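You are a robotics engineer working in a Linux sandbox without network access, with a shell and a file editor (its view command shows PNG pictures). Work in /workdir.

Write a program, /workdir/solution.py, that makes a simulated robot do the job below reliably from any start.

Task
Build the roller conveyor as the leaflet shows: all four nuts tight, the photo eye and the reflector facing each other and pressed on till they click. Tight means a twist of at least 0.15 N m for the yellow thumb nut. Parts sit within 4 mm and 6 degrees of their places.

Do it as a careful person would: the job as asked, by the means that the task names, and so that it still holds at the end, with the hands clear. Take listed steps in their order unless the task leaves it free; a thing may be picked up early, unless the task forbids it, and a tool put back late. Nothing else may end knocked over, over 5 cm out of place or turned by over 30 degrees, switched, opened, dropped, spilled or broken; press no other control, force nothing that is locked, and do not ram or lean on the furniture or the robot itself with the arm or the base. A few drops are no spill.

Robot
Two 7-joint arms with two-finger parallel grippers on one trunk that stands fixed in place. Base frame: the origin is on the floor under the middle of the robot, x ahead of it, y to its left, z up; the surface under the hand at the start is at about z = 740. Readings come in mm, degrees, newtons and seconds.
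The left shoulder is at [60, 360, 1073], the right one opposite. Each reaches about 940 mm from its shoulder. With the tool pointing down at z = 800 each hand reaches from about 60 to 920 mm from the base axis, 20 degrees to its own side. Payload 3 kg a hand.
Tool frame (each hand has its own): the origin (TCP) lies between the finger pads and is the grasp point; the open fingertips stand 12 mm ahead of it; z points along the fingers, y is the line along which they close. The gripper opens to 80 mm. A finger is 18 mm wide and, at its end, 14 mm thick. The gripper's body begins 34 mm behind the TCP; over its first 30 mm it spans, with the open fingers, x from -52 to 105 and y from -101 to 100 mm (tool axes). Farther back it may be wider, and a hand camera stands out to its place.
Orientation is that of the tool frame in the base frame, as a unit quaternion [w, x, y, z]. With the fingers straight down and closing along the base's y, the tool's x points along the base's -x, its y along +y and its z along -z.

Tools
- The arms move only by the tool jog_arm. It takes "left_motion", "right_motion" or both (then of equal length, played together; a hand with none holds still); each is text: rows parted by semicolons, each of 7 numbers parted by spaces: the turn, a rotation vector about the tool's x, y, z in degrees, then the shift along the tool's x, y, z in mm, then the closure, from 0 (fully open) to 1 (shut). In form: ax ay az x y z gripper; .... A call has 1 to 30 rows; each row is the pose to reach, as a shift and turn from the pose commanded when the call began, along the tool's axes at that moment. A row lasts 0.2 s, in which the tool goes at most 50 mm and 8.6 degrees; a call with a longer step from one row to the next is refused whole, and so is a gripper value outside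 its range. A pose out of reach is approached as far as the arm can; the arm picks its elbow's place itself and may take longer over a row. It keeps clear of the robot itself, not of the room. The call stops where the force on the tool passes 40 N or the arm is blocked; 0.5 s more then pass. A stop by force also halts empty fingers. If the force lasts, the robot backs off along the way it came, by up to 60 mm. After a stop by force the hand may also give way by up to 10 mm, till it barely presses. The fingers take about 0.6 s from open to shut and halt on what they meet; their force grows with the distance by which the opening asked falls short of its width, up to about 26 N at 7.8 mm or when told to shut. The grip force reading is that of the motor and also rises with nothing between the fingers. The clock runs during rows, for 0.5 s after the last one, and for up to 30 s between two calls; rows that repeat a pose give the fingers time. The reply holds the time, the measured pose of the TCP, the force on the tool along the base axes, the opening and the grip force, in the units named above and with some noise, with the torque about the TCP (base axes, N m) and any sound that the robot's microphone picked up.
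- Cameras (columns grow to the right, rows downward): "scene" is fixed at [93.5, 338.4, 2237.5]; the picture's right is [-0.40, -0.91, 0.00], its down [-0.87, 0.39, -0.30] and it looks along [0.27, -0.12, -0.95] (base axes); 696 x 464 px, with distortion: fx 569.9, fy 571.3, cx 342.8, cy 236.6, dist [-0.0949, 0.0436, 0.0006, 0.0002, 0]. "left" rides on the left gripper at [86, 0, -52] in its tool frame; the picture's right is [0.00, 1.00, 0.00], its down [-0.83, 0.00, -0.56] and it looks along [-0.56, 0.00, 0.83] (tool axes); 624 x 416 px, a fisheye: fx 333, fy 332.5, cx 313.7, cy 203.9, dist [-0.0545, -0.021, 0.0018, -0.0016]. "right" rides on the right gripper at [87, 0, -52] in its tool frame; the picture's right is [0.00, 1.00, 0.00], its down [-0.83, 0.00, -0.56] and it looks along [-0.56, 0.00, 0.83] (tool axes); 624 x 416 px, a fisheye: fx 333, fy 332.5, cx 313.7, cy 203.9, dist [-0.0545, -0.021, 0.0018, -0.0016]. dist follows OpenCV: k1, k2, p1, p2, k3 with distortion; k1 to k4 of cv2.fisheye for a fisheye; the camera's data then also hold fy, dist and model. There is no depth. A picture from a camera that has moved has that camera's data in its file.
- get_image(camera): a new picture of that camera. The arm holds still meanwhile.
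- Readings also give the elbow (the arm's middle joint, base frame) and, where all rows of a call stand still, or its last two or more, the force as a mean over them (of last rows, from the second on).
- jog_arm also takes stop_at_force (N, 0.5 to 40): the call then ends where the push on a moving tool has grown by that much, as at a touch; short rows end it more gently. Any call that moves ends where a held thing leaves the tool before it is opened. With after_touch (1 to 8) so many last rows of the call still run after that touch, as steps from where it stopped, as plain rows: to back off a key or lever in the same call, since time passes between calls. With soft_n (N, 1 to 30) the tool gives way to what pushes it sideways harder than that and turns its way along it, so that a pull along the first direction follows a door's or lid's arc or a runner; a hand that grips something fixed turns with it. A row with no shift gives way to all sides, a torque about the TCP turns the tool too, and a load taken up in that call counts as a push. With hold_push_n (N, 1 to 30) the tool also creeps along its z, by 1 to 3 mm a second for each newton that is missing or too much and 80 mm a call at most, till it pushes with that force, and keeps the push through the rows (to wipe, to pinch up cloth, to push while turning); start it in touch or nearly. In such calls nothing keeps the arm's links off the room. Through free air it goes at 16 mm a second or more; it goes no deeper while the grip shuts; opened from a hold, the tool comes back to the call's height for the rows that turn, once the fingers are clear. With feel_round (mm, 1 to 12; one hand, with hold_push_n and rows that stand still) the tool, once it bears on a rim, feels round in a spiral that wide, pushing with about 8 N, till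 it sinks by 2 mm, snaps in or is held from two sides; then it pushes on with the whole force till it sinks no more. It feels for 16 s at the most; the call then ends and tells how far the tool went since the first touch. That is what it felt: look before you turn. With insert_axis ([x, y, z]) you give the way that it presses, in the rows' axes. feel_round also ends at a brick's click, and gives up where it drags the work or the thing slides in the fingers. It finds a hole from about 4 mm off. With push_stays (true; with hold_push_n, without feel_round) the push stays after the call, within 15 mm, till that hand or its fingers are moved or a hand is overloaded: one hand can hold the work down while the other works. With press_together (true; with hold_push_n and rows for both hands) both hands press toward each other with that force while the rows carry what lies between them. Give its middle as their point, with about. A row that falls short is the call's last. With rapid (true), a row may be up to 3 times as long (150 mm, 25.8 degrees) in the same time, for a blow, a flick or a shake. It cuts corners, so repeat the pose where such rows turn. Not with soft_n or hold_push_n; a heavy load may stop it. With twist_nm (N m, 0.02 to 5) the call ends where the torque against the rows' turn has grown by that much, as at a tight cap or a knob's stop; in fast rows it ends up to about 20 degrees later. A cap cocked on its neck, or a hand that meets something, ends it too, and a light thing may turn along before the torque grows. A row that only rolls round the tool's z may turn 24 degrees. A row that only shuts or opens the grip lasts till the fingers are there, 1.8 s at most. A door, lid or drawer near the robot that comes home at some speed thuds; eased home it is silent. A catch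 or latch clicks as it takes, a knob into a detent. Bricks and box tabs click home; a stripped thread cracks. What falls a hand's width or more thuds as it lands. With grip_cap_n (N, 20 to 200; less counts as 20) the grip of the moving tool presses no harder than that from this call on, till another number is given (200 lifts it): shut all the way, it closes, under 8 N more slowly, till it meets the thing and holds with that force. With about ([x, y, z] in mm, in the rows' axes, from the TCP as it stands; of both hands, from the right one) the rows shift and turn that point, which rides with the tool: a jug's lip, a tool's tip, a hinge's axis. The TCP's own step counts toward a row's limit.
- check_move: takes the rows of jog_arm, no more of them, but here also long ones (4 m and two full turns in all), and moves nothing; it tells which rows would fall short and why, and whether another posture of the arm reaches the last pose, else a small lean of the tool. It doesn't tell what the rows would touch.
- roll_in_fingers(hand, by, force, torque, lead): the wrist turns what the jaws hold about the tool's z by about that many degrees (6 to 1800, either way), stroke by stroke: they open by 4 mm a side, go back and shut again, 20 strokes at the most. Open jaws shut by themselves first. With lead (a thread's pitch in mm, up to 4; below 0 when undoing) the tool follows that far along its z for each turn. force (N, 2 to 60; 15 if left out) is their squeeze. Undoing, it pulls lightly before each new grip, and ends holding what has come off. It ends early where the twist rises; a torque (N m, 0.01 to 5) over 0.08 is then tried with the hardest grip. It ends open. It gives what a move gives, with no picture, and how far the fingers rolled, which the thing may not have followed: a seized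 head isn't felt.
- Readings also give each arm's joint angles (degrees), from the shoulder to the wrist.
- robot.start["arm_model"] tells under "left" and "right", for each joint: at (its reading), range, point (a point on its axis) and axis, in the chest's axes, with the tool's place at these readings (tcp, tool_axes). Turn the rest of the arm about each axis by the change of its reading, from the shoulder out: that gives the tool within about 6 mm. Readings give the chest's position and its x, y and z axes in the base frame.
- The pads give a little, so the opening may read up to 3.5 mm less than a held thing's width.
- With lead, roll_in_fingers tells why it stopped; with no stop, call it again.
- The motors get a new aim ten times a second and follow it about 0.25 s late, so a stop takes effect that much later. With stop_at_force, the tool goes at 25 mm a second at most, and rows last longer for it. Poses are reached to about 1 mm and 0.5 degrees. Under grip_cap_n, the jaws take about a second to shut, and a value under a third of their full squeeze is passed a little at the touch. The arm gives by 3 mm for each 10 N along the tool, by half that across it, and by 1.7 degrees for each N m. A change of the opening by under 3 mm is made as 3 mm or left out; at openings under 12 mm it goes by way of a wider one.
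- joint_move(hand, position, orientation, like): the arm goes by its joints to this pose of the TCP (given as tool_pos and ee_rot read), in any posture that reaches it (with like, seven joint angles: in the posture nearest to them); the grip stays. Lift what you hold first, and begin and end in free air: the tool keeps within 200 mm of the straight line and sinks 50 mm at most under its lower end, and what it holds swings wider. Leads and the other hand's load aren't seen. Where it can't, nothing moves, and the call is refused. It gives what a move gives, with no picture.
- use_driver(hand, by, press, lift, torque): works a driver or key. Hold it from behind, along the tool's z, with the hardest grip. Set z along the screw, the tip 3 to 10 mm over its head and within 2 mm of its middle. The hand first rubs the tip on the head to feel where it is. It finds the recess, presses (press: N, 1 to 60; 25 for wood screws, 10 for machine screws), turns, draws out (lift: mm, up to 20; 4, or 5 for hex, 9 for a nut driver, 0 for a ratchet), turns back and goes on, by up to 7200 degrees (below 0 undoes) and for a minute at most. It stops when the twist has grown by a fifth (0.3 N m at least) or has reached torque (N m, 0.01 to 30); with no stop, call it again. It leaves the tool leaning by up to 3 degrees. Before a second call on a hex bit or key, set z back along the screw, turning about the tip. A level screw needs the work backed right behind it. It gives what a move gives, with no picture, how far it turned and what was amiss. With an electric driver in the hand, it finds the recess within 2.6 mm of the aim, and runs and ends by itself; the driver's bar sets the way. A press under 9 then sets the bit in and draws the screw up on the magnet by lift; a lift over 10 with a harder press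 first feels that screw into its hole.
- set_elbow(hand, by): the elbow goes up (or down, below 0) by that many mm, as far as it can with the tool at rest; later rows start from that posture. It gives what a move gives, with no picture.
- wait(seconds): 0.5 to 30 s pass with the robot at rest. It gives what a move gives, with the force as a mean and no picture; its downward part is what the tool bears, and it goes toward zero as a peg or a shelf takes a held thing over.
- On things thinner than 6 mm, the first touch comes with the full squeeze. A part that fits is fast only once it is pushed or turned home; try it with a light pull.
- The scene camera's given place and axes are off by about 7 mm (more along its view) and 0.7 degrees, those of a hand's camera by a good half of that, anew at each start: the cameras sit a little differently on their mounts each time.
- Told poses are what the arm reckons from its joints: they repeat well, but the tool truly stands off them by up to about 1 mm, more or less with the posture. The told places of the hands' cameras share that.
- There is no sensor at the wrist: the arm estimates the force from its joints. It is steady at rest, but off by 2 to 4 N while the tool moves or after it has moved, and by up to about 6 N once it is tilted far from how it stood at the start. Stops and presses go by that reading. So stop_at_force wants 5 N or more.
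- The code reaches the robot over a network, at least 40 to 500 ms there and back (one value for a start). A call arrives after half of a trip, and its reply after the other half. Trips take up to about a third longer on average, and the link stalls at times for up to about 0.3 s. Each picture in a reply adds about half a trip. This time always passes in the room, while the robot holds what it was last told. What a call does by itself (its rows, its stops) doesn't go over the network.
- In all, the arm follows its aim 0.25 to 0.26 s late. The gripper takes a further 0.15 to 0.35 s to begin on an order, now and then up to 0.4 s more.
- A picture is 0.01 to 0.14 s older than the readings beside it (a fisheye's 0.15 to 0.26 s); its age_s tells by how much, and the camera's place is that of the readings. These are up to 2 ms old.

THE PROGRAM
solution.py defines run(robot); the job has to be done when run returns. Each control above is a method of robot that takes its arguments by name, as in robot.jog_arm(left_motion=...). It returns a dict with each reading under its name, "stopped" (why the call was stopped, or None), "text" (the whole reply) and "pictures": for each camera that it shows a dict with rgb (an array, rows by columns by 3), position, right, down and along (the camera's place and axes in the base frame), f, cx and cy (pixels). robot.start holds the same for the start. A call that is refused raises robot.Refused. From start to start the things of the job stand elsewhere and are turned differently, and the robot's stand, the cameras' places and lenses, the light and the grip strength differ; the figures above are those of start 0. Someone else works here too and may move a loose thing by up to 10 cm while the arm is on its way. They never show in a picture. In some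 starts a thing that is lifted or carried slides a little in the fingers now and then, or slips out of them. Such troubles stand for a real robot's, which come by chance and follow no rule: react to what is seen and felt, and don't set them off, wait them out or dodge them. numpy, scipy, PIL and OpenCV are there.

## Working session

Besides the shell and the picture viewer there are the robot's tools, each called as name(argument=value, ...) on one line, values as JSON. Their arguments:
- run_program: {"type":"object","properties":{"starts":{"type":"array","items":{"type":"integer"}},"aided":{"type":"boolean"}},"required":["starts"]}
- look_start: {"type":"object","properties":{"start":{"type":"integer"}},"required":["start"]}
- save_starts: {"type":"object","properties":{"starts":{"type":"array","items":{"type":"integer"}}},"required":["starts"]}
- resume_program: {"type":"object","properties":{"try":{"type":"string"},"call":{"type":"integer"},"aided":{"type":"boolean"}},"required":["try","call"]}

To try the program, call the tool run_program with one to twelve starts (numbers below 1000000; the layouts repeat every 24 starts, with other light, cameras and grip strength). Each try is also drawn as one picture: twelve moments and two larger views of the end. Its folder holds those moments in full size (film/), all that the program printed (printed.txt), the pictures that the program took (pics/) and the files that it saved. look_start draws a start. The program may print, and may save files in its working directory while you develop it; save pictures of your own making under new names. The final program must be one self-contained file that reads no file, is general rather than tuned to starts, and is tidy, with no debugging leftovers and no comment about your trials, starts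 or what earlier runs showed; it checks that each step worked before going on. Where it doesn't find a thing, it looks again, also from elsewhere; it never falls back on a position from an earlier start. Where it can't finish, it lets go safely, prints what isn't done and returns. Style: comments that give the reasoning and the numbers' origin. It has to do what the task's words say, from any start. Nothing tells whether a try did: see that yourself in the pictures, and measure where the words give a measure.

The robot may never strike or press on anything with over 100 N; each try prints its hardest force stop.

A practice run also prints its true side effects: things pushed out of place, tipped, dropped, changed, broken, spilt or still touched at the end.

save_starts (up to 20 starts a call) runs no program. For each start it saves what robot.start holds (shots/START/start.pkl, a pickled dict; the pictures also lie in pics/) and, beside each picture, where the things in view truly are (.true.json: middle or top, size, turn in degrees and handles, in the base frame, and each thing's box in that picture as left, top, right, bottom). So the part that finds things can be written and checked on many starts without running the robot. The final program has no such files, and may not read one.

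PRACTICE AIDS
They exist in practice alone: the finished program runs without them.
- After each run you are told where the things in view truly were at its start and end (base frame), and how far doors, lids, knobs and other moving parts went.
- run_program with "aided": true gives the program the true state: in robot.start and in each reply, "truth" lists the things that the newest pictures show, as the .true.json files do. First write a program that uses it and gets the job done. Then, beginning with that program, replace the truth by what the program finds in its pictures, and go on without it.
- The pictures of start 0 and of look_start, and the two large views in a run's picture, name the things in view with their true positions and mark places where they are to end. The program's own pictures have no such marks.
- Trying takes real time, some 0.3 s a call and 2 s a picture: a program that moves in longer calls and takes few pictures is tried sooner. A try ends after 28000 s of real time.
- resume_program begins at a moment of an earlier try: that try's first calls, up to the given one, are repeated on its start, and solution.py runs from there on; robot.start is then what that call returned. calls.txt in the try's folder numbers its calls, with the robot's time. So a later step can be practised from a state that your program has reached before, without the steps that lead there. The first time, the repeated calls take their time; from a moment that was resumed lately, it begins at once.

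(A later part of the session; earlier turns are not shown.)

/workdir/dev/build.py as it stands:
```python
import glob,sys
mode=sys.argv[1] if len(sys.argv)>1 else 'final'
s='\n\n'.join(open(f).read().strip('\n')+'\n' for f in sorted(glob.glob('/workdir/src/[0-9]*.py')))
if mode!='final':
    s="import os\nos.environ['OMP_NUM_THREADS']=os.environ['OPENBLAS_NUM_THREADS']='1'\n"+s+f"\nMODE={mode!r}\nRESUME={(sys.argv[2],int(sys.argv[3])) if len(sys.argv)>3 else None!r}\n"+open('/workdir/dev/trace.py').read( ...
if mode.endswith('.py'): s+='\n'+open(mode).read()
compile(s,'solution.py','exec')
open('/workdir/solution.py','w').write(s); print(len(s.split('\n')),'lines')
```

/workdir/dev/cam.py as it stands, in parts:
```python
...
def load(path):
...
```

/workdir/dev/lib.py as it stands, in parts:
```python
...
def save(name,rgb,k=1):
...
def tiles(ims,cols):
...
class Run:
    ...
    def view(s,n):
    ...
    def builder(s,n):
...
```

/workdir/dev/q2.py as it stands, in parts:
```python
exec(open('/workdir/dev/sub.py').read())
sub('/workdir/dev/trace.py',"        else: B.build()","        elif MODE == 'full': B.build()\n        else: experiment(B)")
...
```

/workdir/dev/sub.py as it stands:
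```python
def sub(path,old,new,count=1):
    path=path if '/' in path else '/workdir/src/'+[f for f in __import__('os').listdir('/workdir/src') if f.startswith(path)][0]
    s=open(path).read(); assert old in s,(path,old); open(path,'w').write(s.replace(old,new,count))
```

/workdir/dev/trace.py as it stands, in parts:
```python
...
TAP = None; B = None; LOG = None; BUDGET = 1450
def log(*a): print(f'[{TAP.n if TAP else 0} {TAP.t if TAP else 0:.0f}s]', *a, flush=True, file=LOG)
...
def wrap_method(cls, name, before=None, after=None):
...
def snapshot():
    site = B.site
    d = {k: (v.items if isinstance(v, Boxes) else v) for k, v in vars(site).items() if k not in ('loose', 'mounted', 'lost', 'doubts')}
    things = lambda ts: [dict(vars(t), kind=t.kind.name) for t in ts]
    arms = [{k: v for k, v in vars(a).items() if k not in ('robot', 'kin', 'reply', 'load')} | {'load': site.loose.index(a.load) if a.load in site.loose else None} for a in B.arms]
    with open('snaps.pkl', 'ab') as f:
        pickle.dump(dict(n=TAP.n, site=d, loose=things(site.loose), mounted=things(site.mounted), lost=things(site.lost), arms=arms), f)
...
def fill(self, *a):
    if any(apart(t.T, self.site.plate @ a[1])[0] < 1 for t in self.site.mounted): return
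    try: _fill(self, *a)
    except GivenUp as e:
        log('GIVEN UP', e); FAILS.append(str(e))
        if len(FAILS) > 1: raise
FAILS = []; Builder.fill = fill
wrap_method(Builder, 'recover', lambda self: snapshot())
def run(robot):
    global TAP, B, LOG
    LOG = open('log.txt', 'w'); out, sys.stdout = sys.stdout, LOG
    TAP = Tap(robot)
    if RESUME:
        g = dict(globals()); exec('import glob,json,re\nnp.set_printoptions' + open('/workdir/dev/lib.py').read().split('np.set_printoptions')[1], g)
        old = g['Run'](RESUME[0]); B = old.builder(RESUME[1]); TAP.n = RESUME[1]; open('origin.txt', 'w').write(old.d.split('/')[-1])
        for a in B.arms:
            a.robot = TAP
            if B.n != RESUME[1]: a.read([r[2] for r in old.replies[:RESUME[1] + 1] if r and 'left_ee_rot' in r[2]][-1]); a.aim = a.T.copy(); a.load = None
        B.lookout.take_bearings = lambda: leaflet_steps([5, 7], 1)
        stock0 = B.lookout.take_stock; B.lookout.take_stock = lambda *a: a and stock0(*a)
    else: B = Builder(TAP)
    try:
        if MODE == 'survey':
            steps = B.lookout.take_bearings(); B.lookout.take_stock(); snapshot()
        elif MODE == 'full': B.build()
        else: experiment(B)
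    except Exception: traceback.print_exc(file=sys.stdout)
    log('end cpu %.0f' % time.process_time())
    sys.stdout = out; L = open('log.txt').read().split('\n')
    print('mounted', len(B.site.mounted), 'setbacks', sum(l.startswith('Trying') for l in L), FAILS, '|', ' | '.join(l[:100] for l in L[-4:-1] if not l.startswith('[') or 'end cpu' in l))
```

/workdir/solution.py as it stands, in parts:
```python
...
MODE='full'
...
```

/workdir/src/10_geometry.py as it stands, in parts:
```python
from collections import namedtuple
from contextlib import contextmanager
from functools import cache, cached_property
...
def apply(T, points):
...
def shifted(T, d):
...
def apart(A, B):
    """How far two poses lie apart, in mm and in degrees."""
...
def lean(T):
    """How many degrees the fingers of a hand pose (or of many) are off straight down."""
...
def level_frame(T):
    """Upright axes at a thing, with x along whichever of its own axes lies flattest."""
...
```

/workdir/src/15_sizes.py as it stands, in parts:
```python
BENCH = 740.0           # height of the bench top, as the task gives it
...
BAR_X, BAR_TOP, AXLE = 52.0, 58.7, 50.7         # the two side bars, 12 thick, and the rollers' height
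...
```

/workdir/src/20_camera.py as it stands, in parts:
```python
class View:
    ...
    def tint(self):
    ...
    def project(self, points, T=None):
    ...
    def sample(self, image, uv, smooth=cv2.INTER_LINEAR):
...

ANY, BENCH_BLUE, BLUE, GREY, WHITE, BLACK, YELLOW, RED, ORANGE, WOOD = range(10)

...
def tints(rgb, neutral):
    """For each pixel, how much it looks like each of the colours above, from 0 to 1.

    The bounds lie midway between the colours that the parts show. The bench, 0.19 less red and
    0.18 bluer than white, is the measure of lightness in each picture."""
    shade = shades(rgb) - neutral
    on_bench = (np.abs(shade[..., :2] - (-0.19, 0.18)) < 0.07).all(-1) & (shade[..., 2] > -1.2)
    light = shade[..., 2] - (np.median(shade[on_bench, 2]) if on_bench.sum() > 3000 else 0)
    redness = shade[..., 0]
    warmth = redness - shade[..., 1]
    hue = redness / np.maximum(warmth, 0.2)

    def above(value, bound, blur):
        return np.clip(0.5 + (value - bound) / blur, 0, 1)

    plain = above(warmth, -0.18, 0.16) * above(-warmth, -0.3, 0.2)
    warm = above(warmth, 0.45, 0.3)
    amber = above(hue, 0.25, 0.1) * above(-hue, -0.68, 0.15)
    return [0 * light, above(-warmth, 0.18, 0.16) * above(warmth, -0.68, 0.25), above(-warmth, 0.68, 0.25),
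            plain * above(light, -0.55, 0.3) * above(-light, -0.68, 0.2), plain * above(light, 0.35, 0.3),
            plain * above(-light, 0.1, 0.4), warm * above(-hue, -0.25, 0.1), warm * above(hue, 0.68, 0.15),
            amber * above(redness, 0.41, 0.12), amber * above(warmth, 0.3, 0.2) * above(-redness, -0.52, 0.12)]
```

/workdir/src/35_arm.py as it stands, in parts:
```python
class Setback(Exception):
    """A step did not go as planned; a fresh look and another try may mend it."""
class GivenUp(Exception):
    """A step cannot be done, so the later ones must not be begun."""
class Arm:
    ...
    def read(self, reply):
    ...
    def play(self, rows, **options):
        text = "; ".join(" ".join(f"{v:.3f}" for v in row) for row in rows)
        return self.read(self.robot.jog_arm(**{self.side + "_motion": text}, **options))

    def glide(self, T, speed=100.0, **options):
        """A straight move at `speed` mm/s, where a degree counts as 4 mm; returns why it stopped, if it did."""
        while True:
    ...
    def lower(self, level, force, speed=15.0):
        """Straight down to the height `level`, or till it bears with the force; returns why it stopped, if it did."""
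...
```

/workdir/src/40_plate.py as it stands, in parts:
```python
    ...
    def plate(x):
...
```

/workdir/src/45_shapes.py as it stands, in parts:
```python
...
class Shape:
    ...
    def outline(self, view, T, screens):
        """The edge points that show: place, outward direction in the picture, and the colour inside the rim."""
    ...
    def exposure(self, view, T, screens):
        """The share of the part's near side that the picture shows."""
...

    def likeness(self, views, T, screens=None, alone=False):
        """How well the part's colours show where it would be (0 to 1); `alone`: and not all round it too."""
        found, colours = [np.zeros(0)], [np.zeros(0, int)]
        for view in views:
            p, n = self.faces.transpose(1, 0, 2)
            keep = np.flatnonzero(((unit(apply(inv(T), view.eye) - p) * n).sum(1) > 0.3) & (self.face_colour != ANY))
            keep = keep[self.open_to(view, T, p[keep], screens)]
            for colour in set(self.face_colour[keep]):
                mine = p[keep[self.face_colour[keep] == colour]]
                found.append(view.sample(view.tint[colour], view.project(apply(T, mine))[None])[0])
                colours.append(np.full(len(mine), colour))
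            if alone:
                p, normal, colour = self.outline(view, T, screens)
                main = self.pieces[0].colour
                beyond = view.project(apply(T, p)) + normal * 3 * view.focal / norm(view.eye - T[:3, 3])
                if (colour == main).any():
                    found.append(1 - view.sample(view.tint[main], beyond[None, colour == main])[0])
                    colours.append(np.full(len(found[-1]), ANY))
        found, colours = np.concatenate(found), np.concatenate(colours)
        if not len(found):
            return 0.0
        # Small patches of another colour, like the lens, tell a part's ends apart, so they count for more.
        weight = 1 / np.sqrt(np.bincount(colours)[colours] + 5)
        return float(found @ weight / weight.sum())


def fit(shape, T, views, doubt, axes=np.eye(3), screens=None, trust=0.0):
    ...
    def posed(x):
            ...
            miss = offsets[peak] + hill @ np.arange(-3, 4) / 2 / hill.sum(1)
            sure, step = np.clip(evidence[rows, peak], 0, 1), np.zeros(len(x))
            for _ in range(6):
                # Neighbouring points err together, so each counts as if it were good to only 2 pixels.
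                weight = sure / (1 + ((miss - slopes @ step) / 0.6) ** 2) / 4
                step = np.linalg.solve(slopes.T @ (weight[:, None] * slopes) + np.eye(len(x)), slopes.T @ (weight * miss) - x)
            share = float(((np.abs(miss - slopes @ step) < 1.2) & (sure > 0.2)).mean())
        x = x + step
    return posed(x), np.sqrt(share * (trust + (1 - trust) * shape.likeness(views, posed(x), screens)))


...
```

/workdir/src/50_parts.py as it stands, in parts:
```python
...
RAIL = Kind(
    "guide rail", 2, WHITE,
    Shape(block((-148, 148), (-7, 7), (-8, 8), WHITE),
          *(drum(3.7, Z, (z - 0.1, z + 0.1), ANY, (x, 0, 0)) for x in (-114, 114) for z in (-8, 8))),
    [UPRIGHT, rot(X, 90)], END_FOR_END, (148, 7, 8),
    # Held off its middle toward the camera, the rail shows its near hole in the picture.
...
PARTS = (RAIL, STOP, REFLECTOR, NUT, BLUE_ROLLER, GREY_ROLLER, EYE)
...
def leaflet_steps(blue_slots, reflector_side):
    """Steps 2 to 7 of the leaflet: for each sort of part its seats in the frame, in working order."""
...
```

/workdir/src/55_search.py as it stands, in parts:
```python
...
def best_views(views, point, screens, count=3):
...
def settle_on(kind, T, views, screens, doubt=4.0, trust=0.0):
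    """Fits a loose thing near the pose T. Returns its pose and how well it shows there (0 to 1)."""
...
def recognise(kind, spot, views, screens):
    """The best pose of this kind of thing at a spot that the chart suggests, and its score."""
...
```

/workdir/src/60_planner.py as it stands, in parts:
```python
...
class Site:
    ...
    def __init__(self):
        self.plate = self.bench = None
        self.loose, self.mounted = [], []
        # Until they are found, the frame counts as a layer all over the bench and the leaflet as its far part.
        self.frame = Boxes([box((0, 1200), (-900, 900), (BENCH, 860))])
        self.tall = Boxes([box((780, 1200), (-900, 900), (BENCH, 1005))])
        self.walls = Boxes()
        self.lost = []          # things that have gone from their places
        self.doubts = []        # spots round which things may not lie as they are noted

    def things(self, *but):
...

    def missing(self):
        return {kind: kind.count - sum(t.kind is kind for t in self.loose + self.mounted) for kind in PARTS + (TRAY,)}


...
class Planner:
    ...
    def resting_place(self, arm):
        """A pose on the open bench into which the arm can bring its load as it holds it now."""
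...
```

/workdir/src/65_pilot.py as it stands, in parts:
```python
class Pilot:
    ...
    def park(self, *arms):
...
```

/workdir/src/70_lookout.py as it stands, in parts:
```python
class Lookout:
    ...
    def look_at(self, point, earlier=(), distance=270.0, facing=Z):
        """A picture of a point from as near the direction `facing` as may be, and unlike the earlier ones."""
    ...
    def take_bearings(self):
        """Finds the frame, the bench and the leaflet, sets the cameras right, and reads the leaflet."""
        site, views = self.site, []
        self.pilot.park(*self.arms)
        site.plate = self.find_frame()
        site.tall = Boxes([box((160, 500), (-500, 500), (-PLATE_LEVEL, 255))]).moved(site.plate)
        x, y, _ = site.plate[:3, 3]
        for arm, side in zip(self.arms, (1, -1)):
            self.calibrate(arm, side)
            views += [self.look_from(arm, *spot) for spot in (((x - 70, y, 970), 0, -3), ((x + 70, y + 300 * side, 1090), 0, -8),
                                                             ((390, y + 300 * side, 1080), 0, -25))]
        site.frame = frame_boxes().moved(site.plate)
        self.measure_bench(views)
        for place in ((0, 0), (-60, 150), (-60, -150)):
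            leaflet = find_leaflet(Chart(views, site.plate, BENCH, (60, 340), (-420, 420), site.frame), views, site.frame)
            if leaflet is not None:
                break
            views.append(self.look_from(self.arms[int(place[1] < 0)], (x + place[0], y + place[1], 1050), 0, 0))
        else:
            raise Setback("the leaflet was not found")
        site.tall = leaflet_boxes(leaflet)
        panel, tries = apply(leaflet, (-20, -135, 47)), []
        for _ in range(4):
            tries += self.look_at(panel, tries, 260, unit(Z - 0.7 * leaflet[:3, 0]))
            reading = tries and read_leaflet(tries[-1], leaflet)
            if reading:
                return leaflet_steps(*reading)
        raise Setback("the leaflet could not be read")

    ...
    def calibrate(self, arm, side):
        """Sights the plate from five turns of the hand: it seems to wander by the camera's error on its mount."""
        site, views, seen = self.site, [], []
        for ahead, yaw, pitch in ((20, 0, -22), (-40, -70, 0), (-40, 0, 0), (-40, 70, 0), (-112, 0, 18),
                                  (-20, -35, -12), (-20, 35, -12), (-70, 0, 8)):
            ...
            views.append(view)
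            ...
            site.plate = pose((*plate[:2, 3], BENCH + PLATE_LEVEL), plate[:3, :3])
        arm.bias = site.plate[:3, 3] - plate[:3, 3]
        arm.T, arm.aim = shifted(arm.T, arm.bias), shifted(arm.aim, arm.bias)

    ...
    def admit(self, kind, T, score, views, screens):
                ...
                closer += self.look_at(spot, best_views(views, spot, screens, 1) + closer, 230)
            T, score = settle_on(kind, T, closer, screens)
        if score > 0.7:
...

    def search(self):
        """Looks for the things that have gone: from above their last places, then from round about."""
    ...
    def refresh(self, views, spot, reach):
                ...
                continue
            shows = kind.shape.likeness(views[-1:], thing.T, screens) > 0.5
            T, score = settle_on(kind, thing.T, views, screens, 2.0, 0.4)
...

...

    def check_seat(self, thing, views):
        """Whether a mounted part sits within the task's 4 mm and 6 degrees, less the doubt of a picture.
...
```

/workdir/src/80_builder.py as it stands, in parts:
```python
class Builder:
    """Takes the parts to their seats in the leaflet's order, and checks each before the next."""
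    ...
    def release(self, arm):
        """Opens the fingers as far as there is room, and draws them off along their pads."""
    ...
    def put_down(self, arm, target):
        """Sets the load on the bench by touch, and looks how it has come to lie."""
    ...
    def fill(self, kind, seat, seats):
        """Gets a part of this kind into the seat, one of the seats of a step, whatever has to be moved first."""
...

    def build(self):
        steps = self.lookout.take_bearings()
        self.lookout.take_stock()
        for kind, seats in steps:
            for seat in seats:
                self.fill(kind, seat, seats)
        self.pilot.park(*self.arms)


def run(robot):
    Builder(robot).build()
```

```bash
cd /workdir; cat > dev/slips.py <<'E'
import pickle,glob,sys,re
def records(path):
    out=[]
    with open(path,'rb') as f:
        while True:
            try: out.append(pickle.load(f))
            except EOFError: return out
for d in sorted(sum((glob.glob(f'/workdir/runs/{p}_*') for p in sys.argv[1:]),[])):
    try: R=records(d+'/replies.pkl'); L=open(d+'/log.txt').read().split('\n')
    except Exception: continue
    for n,(name,a,o) in enumerate(R):
        if isinstance(o,dict) and o.get('stopped') and re.search('left the|leaves|slipped|no longer|lost',o['stopped']):
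            side='left' if 'left hand' in o['stopped'] else 'right'
            num=lambda l: int(re.match(r'\[(\d+)',l)[1]) if l.startswith('[') else -1
            pick=[l for l in L if 'PICK' in l and num(l)<=n][-1]; found=[l for l in L if ('found' in l or 'PICK' in l) and num(l)>n][:1]
            print(d[-11:],n,name,[round(v) for v in o[side+'_tool_pos']],re.sub(r'\[.*?\] PICK | lean.*','',pick),'=>',re.sub(r' +',' ',found[0]) if found else None)
E
python dev/slips.py 019 020 021 022 023 024 025 026
```

```text
/021_start0 164 jog_arm [594, 392, 900] left blue roller (595,392,758) -> (565,-61,802) => [168 268s] found blue roller (593,393,759) 0 up [ 0. -0. 1.] 0.80
025_start37 659 jog_arm [719, -92, 868] right thumb nut (431,222,748) -> (717,-91,834) => [682 1496s] PICK left thumb nut (554,468,748) -> (717,-91,834) lean 0 cost 0.4 cpu 74
025_start38 2875 jog_arm [667, -44, 880] left thumb nut (466,293,748) -> (666,-43,834) => [2900 3879s] PICK left thumb nut (392,340,748) -> (666,-43,834) lean 0 cost 8.0 cpu 157
025_start38 3044 jog_arm [435, 130, 771] left thumb nut (392,340,748) -> (666,-43,834) => [3054 4083s] PICK right thumb nut (436,128,748) -> (666,-43,834) lean 0 cost 8.7 cpu 172
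025_start38 3217 jog_arm [749, -201, 861] right thumb nut (748,-202,748) -> (666,-43,834) => [3224 4317s] found thumb nut (751,-194,748) -0 up [0. 0. 1.] 0.99
025_start38 5306 joint_move [553, 233, 884] left thumb nut (526,309,748) -> (563,185,834) => [5313 7150s] found thumb nut (547,255,748) -0 up [0. 0. 1.] 0.98
025_start39 585 jog_arm [718, -92, 872] right thumb nut (457,192,748) -> (717,-92,834) => [609 1215s] PICK left thumb nut (472,263,748) -> (717,-92,834) lean 0 cost 0.5 cpu 74
025_start40 397 jog_arm [425, -6, 859] left guide rail (425,-46,748) -> (666,-28,818) => [404 621s] found guide rail (427,-31,748) 88 up [0. 0. 1.] 0.99
025_start40 861 jog_arm [562, 86, 872] left thumb nut (818,295,748) -> (563,86,834) => [876 1731s] found thumb nut (340,-111,748) -0 up [0. 0. 1.] 0.57
025_start41 257 jog_arm [709, 225, 854] left grey roller (684,213,751) -> (615,79,802) => [265 418s] found grey roller (697,210,751) 20 up [0. 0. 1.] 0.90
025_start42 737 jog_arm [662, 86, 873] left thumb nut (609,189,748) -> (662,86,834) => [744 1507s] found thumb nut (435,-79,748) 0 up [0. 0. 1.] 0.62
025_start42 2519 jog_arm [662, -143, 875] left thumb nut (488,195,748) -> (663,-142,834) => [2542 4049s] found thumb nut (372,-261,748) 0 up [0. 0. 1.] 0.63
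025_start44 469 jog_arm [618, 86, 873] right thumb nut (364,194,748) -> (617,85,834) => [492 660s] PICK left thumb nut (627,432,748) -> (617,85,834) lean 0 cost 0.0 cpu 59
025_start44 2340 jog_arm [616, -143, 875] left thumb nut (385,-45,748) -> (617,-143,834) => [2364 3185s] PICK left thumb nut (386,45,748) -> (617,-143,834) lean 0 cost 7.0 cpu 171
025_start46 514 jog_arm [668, 137, 869] left thumb nut (528,255,748) -> (667,136,834) => [537 904s] PICK right thumb nut (394,165,748) -> (667,136,834) lean 0 cost 0.0 cpu 82
025_start46 3160 jog_arm [667, -92, 873] right thumb nut (421,-56,748) -> (667,-92,834) => [3178 5162s] found reflector (392,-353,752) 51 up [-1. 0. 0.] 0.64
025_start46 5926 jog_arm [563, 136, 873] right thumb nut (451,215,748) -> (563,136,834) => [5933 9670s] found thumb nut (770,157,748) 0 up [0. 0. 1.] 0.62
025_start47 122 jog_arm [668, -414, 860] right blue roller (669,-415,751) -> (565,14,802) => [130 240s] found blue roller (702,-454,751) 41 up [0. 0. 1.] 0.75
025_start47 964 jog_arm [618, 183, 874] left thumb nut (450,439,748) -> (617,185,834) => [974 1794s] found tray (614,355,744) 57 up [0. 0. 1.] 0.71
025_start48 449 jog_arm [619, 185, 878] right thumb nut (373,177,748) -> (617,186,834) => [472 761s] PICK left thumb nut (470,256,748) -> (617,186,834) lean 0 cost 0.2 cpu 78
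025_start48 1038 jog_arm [386, 129, 803] right thumb nut (385,146,748) -> (617,186,834) => [1046 1618s] found thumb nut (384,130,748) -0 up [0. 0. 1.] 0.96
025_start48 2317 joint_move [708, -179, 901] right thumb nut (386,116,748) -> (617,186,834) => [2324 3591s] found thumb nut (709,-173,748) -0 up [0. 0. 1.] 0.98
```

```bash
cd /workdir; cat > dev/q.py <<'E'
exec(open('/workdir/dev/lib.py').read())
R=Run('026_start58'); ims=[]
for n0,ns in ((416,(421,424)),(436,(440,443))):
    B=R.builder(n0); site=B.site; t=[t for t in site.loose if t.kind is RAIL][0]
    print([n for n in R.meta if n0<n<n0+10]); V=[R.view(n) for n in [n for n in R.meta if n>n0][:2]]
    scr=site.things(t)
    for k in (1,2):
        T,s=settle_on(RAIL,t.T,V[:k],scr,2.0,0.4); T2,s2=settle_on(RAIL,t.T,V[k-1:k],scr,6.0,0.4)
        print(k,'expo',RAIL.shape.exposure(V[k-1],t.T,scr),'like',RAIL.shape.likeness(V[k-1:k],t.T,scr),(T-t.T)[:3,3],s,(T2-t.T)[:3,3],s2)
        im=V[k-1].rgb.copy(); p,n,c=RAIL.shape.outline(V[k-1],t.T,scr)
        for q in V[k-1].project(apply(t.T,p)): cv2.circle(im,(int(q[0]),int(q[1])),1,(0,255,0),-1)
        ims.append(im)
save('a.png',tiles(ims,2))
E
OMP_NUM_THREADS=1 python dev/q.py
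```

```text
[421, 424]
1 expo 0.8328767123287671 like 0.381537761495613 [-1.23  1.43 -0.09] 0.7926524850563765 [-1.24  1.48 -0.06] 0.7927000408358564
2 expo 0.7813620071684588 like 0.07523369327941827 [-1.03  1.34 -0.42] 0.7109310187511012 [-2.14  1.96 -0.07] 0.5962024995903885Traceback (most recent call last):
  File "/workdir/dev/q.py", line 4, in <module>
    B=R.builder(n0); site=B.site; t=[t for t in site.loose if t.kind is RAIL][0]
                                    ~~~~~~~~~~~~~~~~~~~~~~~~~~~~~~~~~~~~~~~~~^^^
IndexError: list index out of range
```

View /workdir/view/a.png

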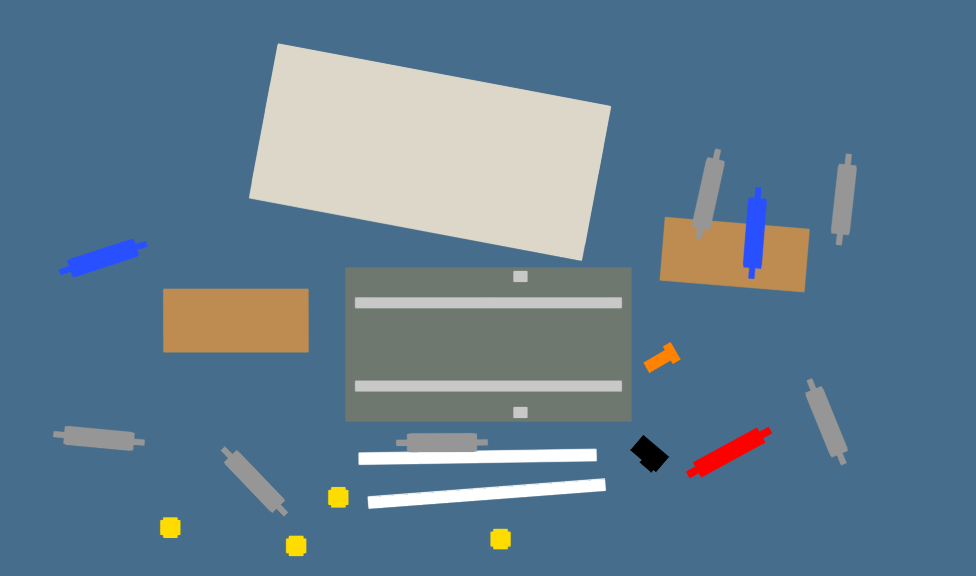

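```bash
cd /workdir; sed -i 's/for n0,ns in ((416,(421,424)),(436,(440,443))):/for n0,ns in ((416,(421,424)),):/' dev/q.py; OMP_NUM_THREADS=1 python dev/q.py >/dev/null
```

```text
(no output)
```

View /workdir/view/a.png

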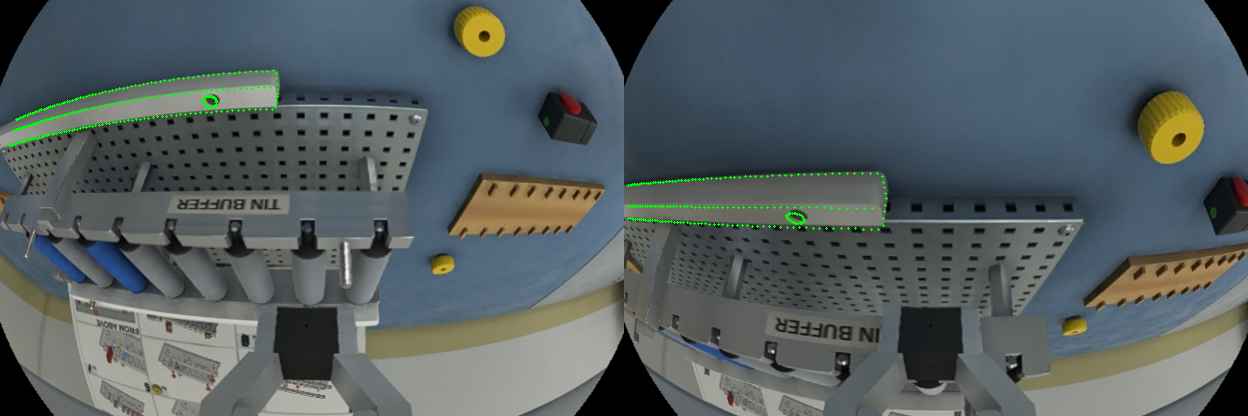

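```bash
cd /workdir; python - <<'E'
exec(open('dev/sub.py').read())
sub('20','ANY, BENCH_BLUE, BLUE, GREY, WHITE, BLACK, YELLOW, RED, ORANGE, WOOD = range(10)','ANY, BENCH_BLUE, BLUE, PLAIN, GREY, WHITE, BLACK, YELLOW, RED, ORANGE, WOOD = range(11)')
sub('20','''above(-warmth, 0.68, 0.25),
            plain *''','''above(-warmth, 0.68, 0.25), plain,
            plain *''')
sub('45','''    def likeness(self, views, T, screens=None, alone=False):
        """How well the part's colours show where it would be (0 to 1); `alone`: and not all round it too."""''',
'''    def likeness(self, views, T, screens=None, alone=False, shaded=False):
        """How well the part's colours show where it would be (0 to 1).

        alone: and not all round it too. shaded: under the hand, where white may look grey and grey black."""''')
sub('45','''                found.append(view.sample(view.tint[colour], view.project(apply(T, mine))[None])[0])''',
'''                tint = view.tint[PLAIN if shaded and colour in (GREY, WHITE) else colour]
                found.append(view.sample(tint, view.project(apply(T, mine))[None])[0])''')
sub('45','shape.likeness(views, posed(x), screens)))','shape.likeness(views, posed(x), screens, shaded=trust > 0)))')
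sub('70','kind.shape.likeness(views[-1:], thing.T, screens) > 0.5','kind.shape.likeness(views[-1:], thing.T, screens, shaded=True) > 0.5')
sub('70','''            T, score = settle_on(kind, T, closer, screens)''','''            T, score = recognise(kind, level_frame(T), closer, screens)''')
sub('70','''        arm.bias = site.plate[:3, 3] - plate[:3, 3]
        arm.T, arm.aim = shifted(arm.T, arm.bias), shifted(arm.aim, arm.bias)''','''        offset = site.plate[:3, 3] - plate[:3, 3]
        arm.bias, arm.T, arm.aim = arm.bias + offset, shifted(arm.T, offset), shifted(arm.aim, offset)''')
sub('35','''        return self.read(self.robot.jog_arm(**{self.side + "_motion": text}, **options))''','''        try:
            return self.read(self.robot.jog_arm(**{self.side + "_motion": text}, **options))
        except self.robot.Refused as refusal:
            raise Setback(f"a move of the {self.side} arm was refused: {refusal}") from refusal''')
sub('60','''        self.plate = self.bench = None
''','''        self.plate = self.bench = self.steps = None
''')
sub('60','''    def missing(self):''','''    def empty_seats(self):
        """In working order: the sort of part, its seat, and all the seats of that step."""
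        return [(kind, seat, seats) for kind, seats in self.steps for seat in seats
                if not any(apart(thing.T, self.plate @ seat)[0] < 1 for thing in self.mounted)]

    def missing(self):''')
sub('70','''                return leaflet_steps(*reading)
''','''                site.steps = leaflet_steps(*reading)
                return
''')
sub('70','''    def check_seat(self, thing, views):''','''    def inspect(self):
        """A last look along the conveyor, in case later work has disturbed a part."""
        site = self.site
        views = [view for y in (110, 0, -110) for view in self.look_at(apply(site.plate, (0, y, BAR_TOP)), distance=230)]
        for thing in site.mounted[::-1]:
            self.check_seat(thing, best_views(views, thing.T[:3, 3] + 12 * Z, site.things(thing), 2))

    def check_seat(self, thing, views):''')
s=open('src/80_builder.py').read()
s=s[:s.index('    def build(self):')]+'''    def build(self):
        persist(self.lookout.take_bearings)
        persist(self.lookout.take_stock)
        for _ in range(3):
            for task in self.site.empty_seats():
                self.fill(*task)
            persist(self.lookout.inspect)
            if not self.site.empty_seats():
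                return
        raise GivenUp("parts do not stay in their places")

    def stand_down(self):
        """Puts down what a hand still holds, if need be just where it is, and takes both hands away."""
        for arm in self.arms:
            with suppress(GivenUp):
                persist(lambda: arm.load and self.put_down(arm, self.planner.resting_place(arm)))
            if arm.load:
                with suppress(Setback):
                    arm.lower(BENCH, 6)
                    self.release(arm)
        with suppress(GivenUp):
            persist(lambda: self.pilot.park(*self.arms))


def persist(step):
    """Tries a step up to three times."""
    for _ in range(3):
        try:
            return step()
        except Setback as setback:
            reason = str(setback)
            print("Trying again:", reason)
    raise GivenUp(reason)


def run(robot):
    builder = Builder(robot)
    try:
        builder.build()
        print("The conveyor is built.")
    except GivenUp as reason:
        site = builder.site
        left = Counter(kind.name for kind, _, _ in site.empty_seats()) if site.steps else {kind.name: kind.count for kind in PARTS}
        print(f"Not finished: {reason}. Not mounted:", ", ".join(f"{n} x {name}" for name, n in left.items()) or "nothing")
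    finally:
        builder.stand_down()
'''
open('src/80_builder.py','w').write(s)
sub('10','''from collections import namedtuple
from contextlib import contextmanager''','''from collections import Counter, namedtuple
from contextlib import contextmanager, suppress''')
t='/workdir/dev/trace.py'
sub(t,"    if any(apart(t.T, self.site.plate @ a[1])[0] < 1 for t in self.site.mounted): return\n","")
sub(t,"        B.lookout.take_bearings = lambda: leaflet_steps([5, 7], 1)\n","        B.lookout.take_bearings = lambda: None; B.site.steps = leaflet_steps([5, 7], 1)\n")
sub(t,"if k not in ('loose', 'mounted', 'lost', 'doubts')}","if k not in ('loose', 'mounted', 'lost', 'doubts', 'steps')}")
sub(t,"        elif MODE == 'full': B.build()\n","        elif MODE == 'full':\n            cls = Builder; globals()['Builder'] = lambda r: B\n            _run(TAP)\n")
sub(t,"def run(robot):","_run = run\ndef run(robot):")
sub(t,"        if len(FAILS) > 1: raise\n","        raise\n")
sub(t,"wrap_method(Builder, 'recover'","wrap_method(Lookout, 'inspect', lambda self: (snapshot(), log('INSPECT')))\nwrap_method(Builder, 'recover'")
E
grep -n "Builder\." src/80_builder.py; python dev/build.py full
```

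```text
2152 lines
```

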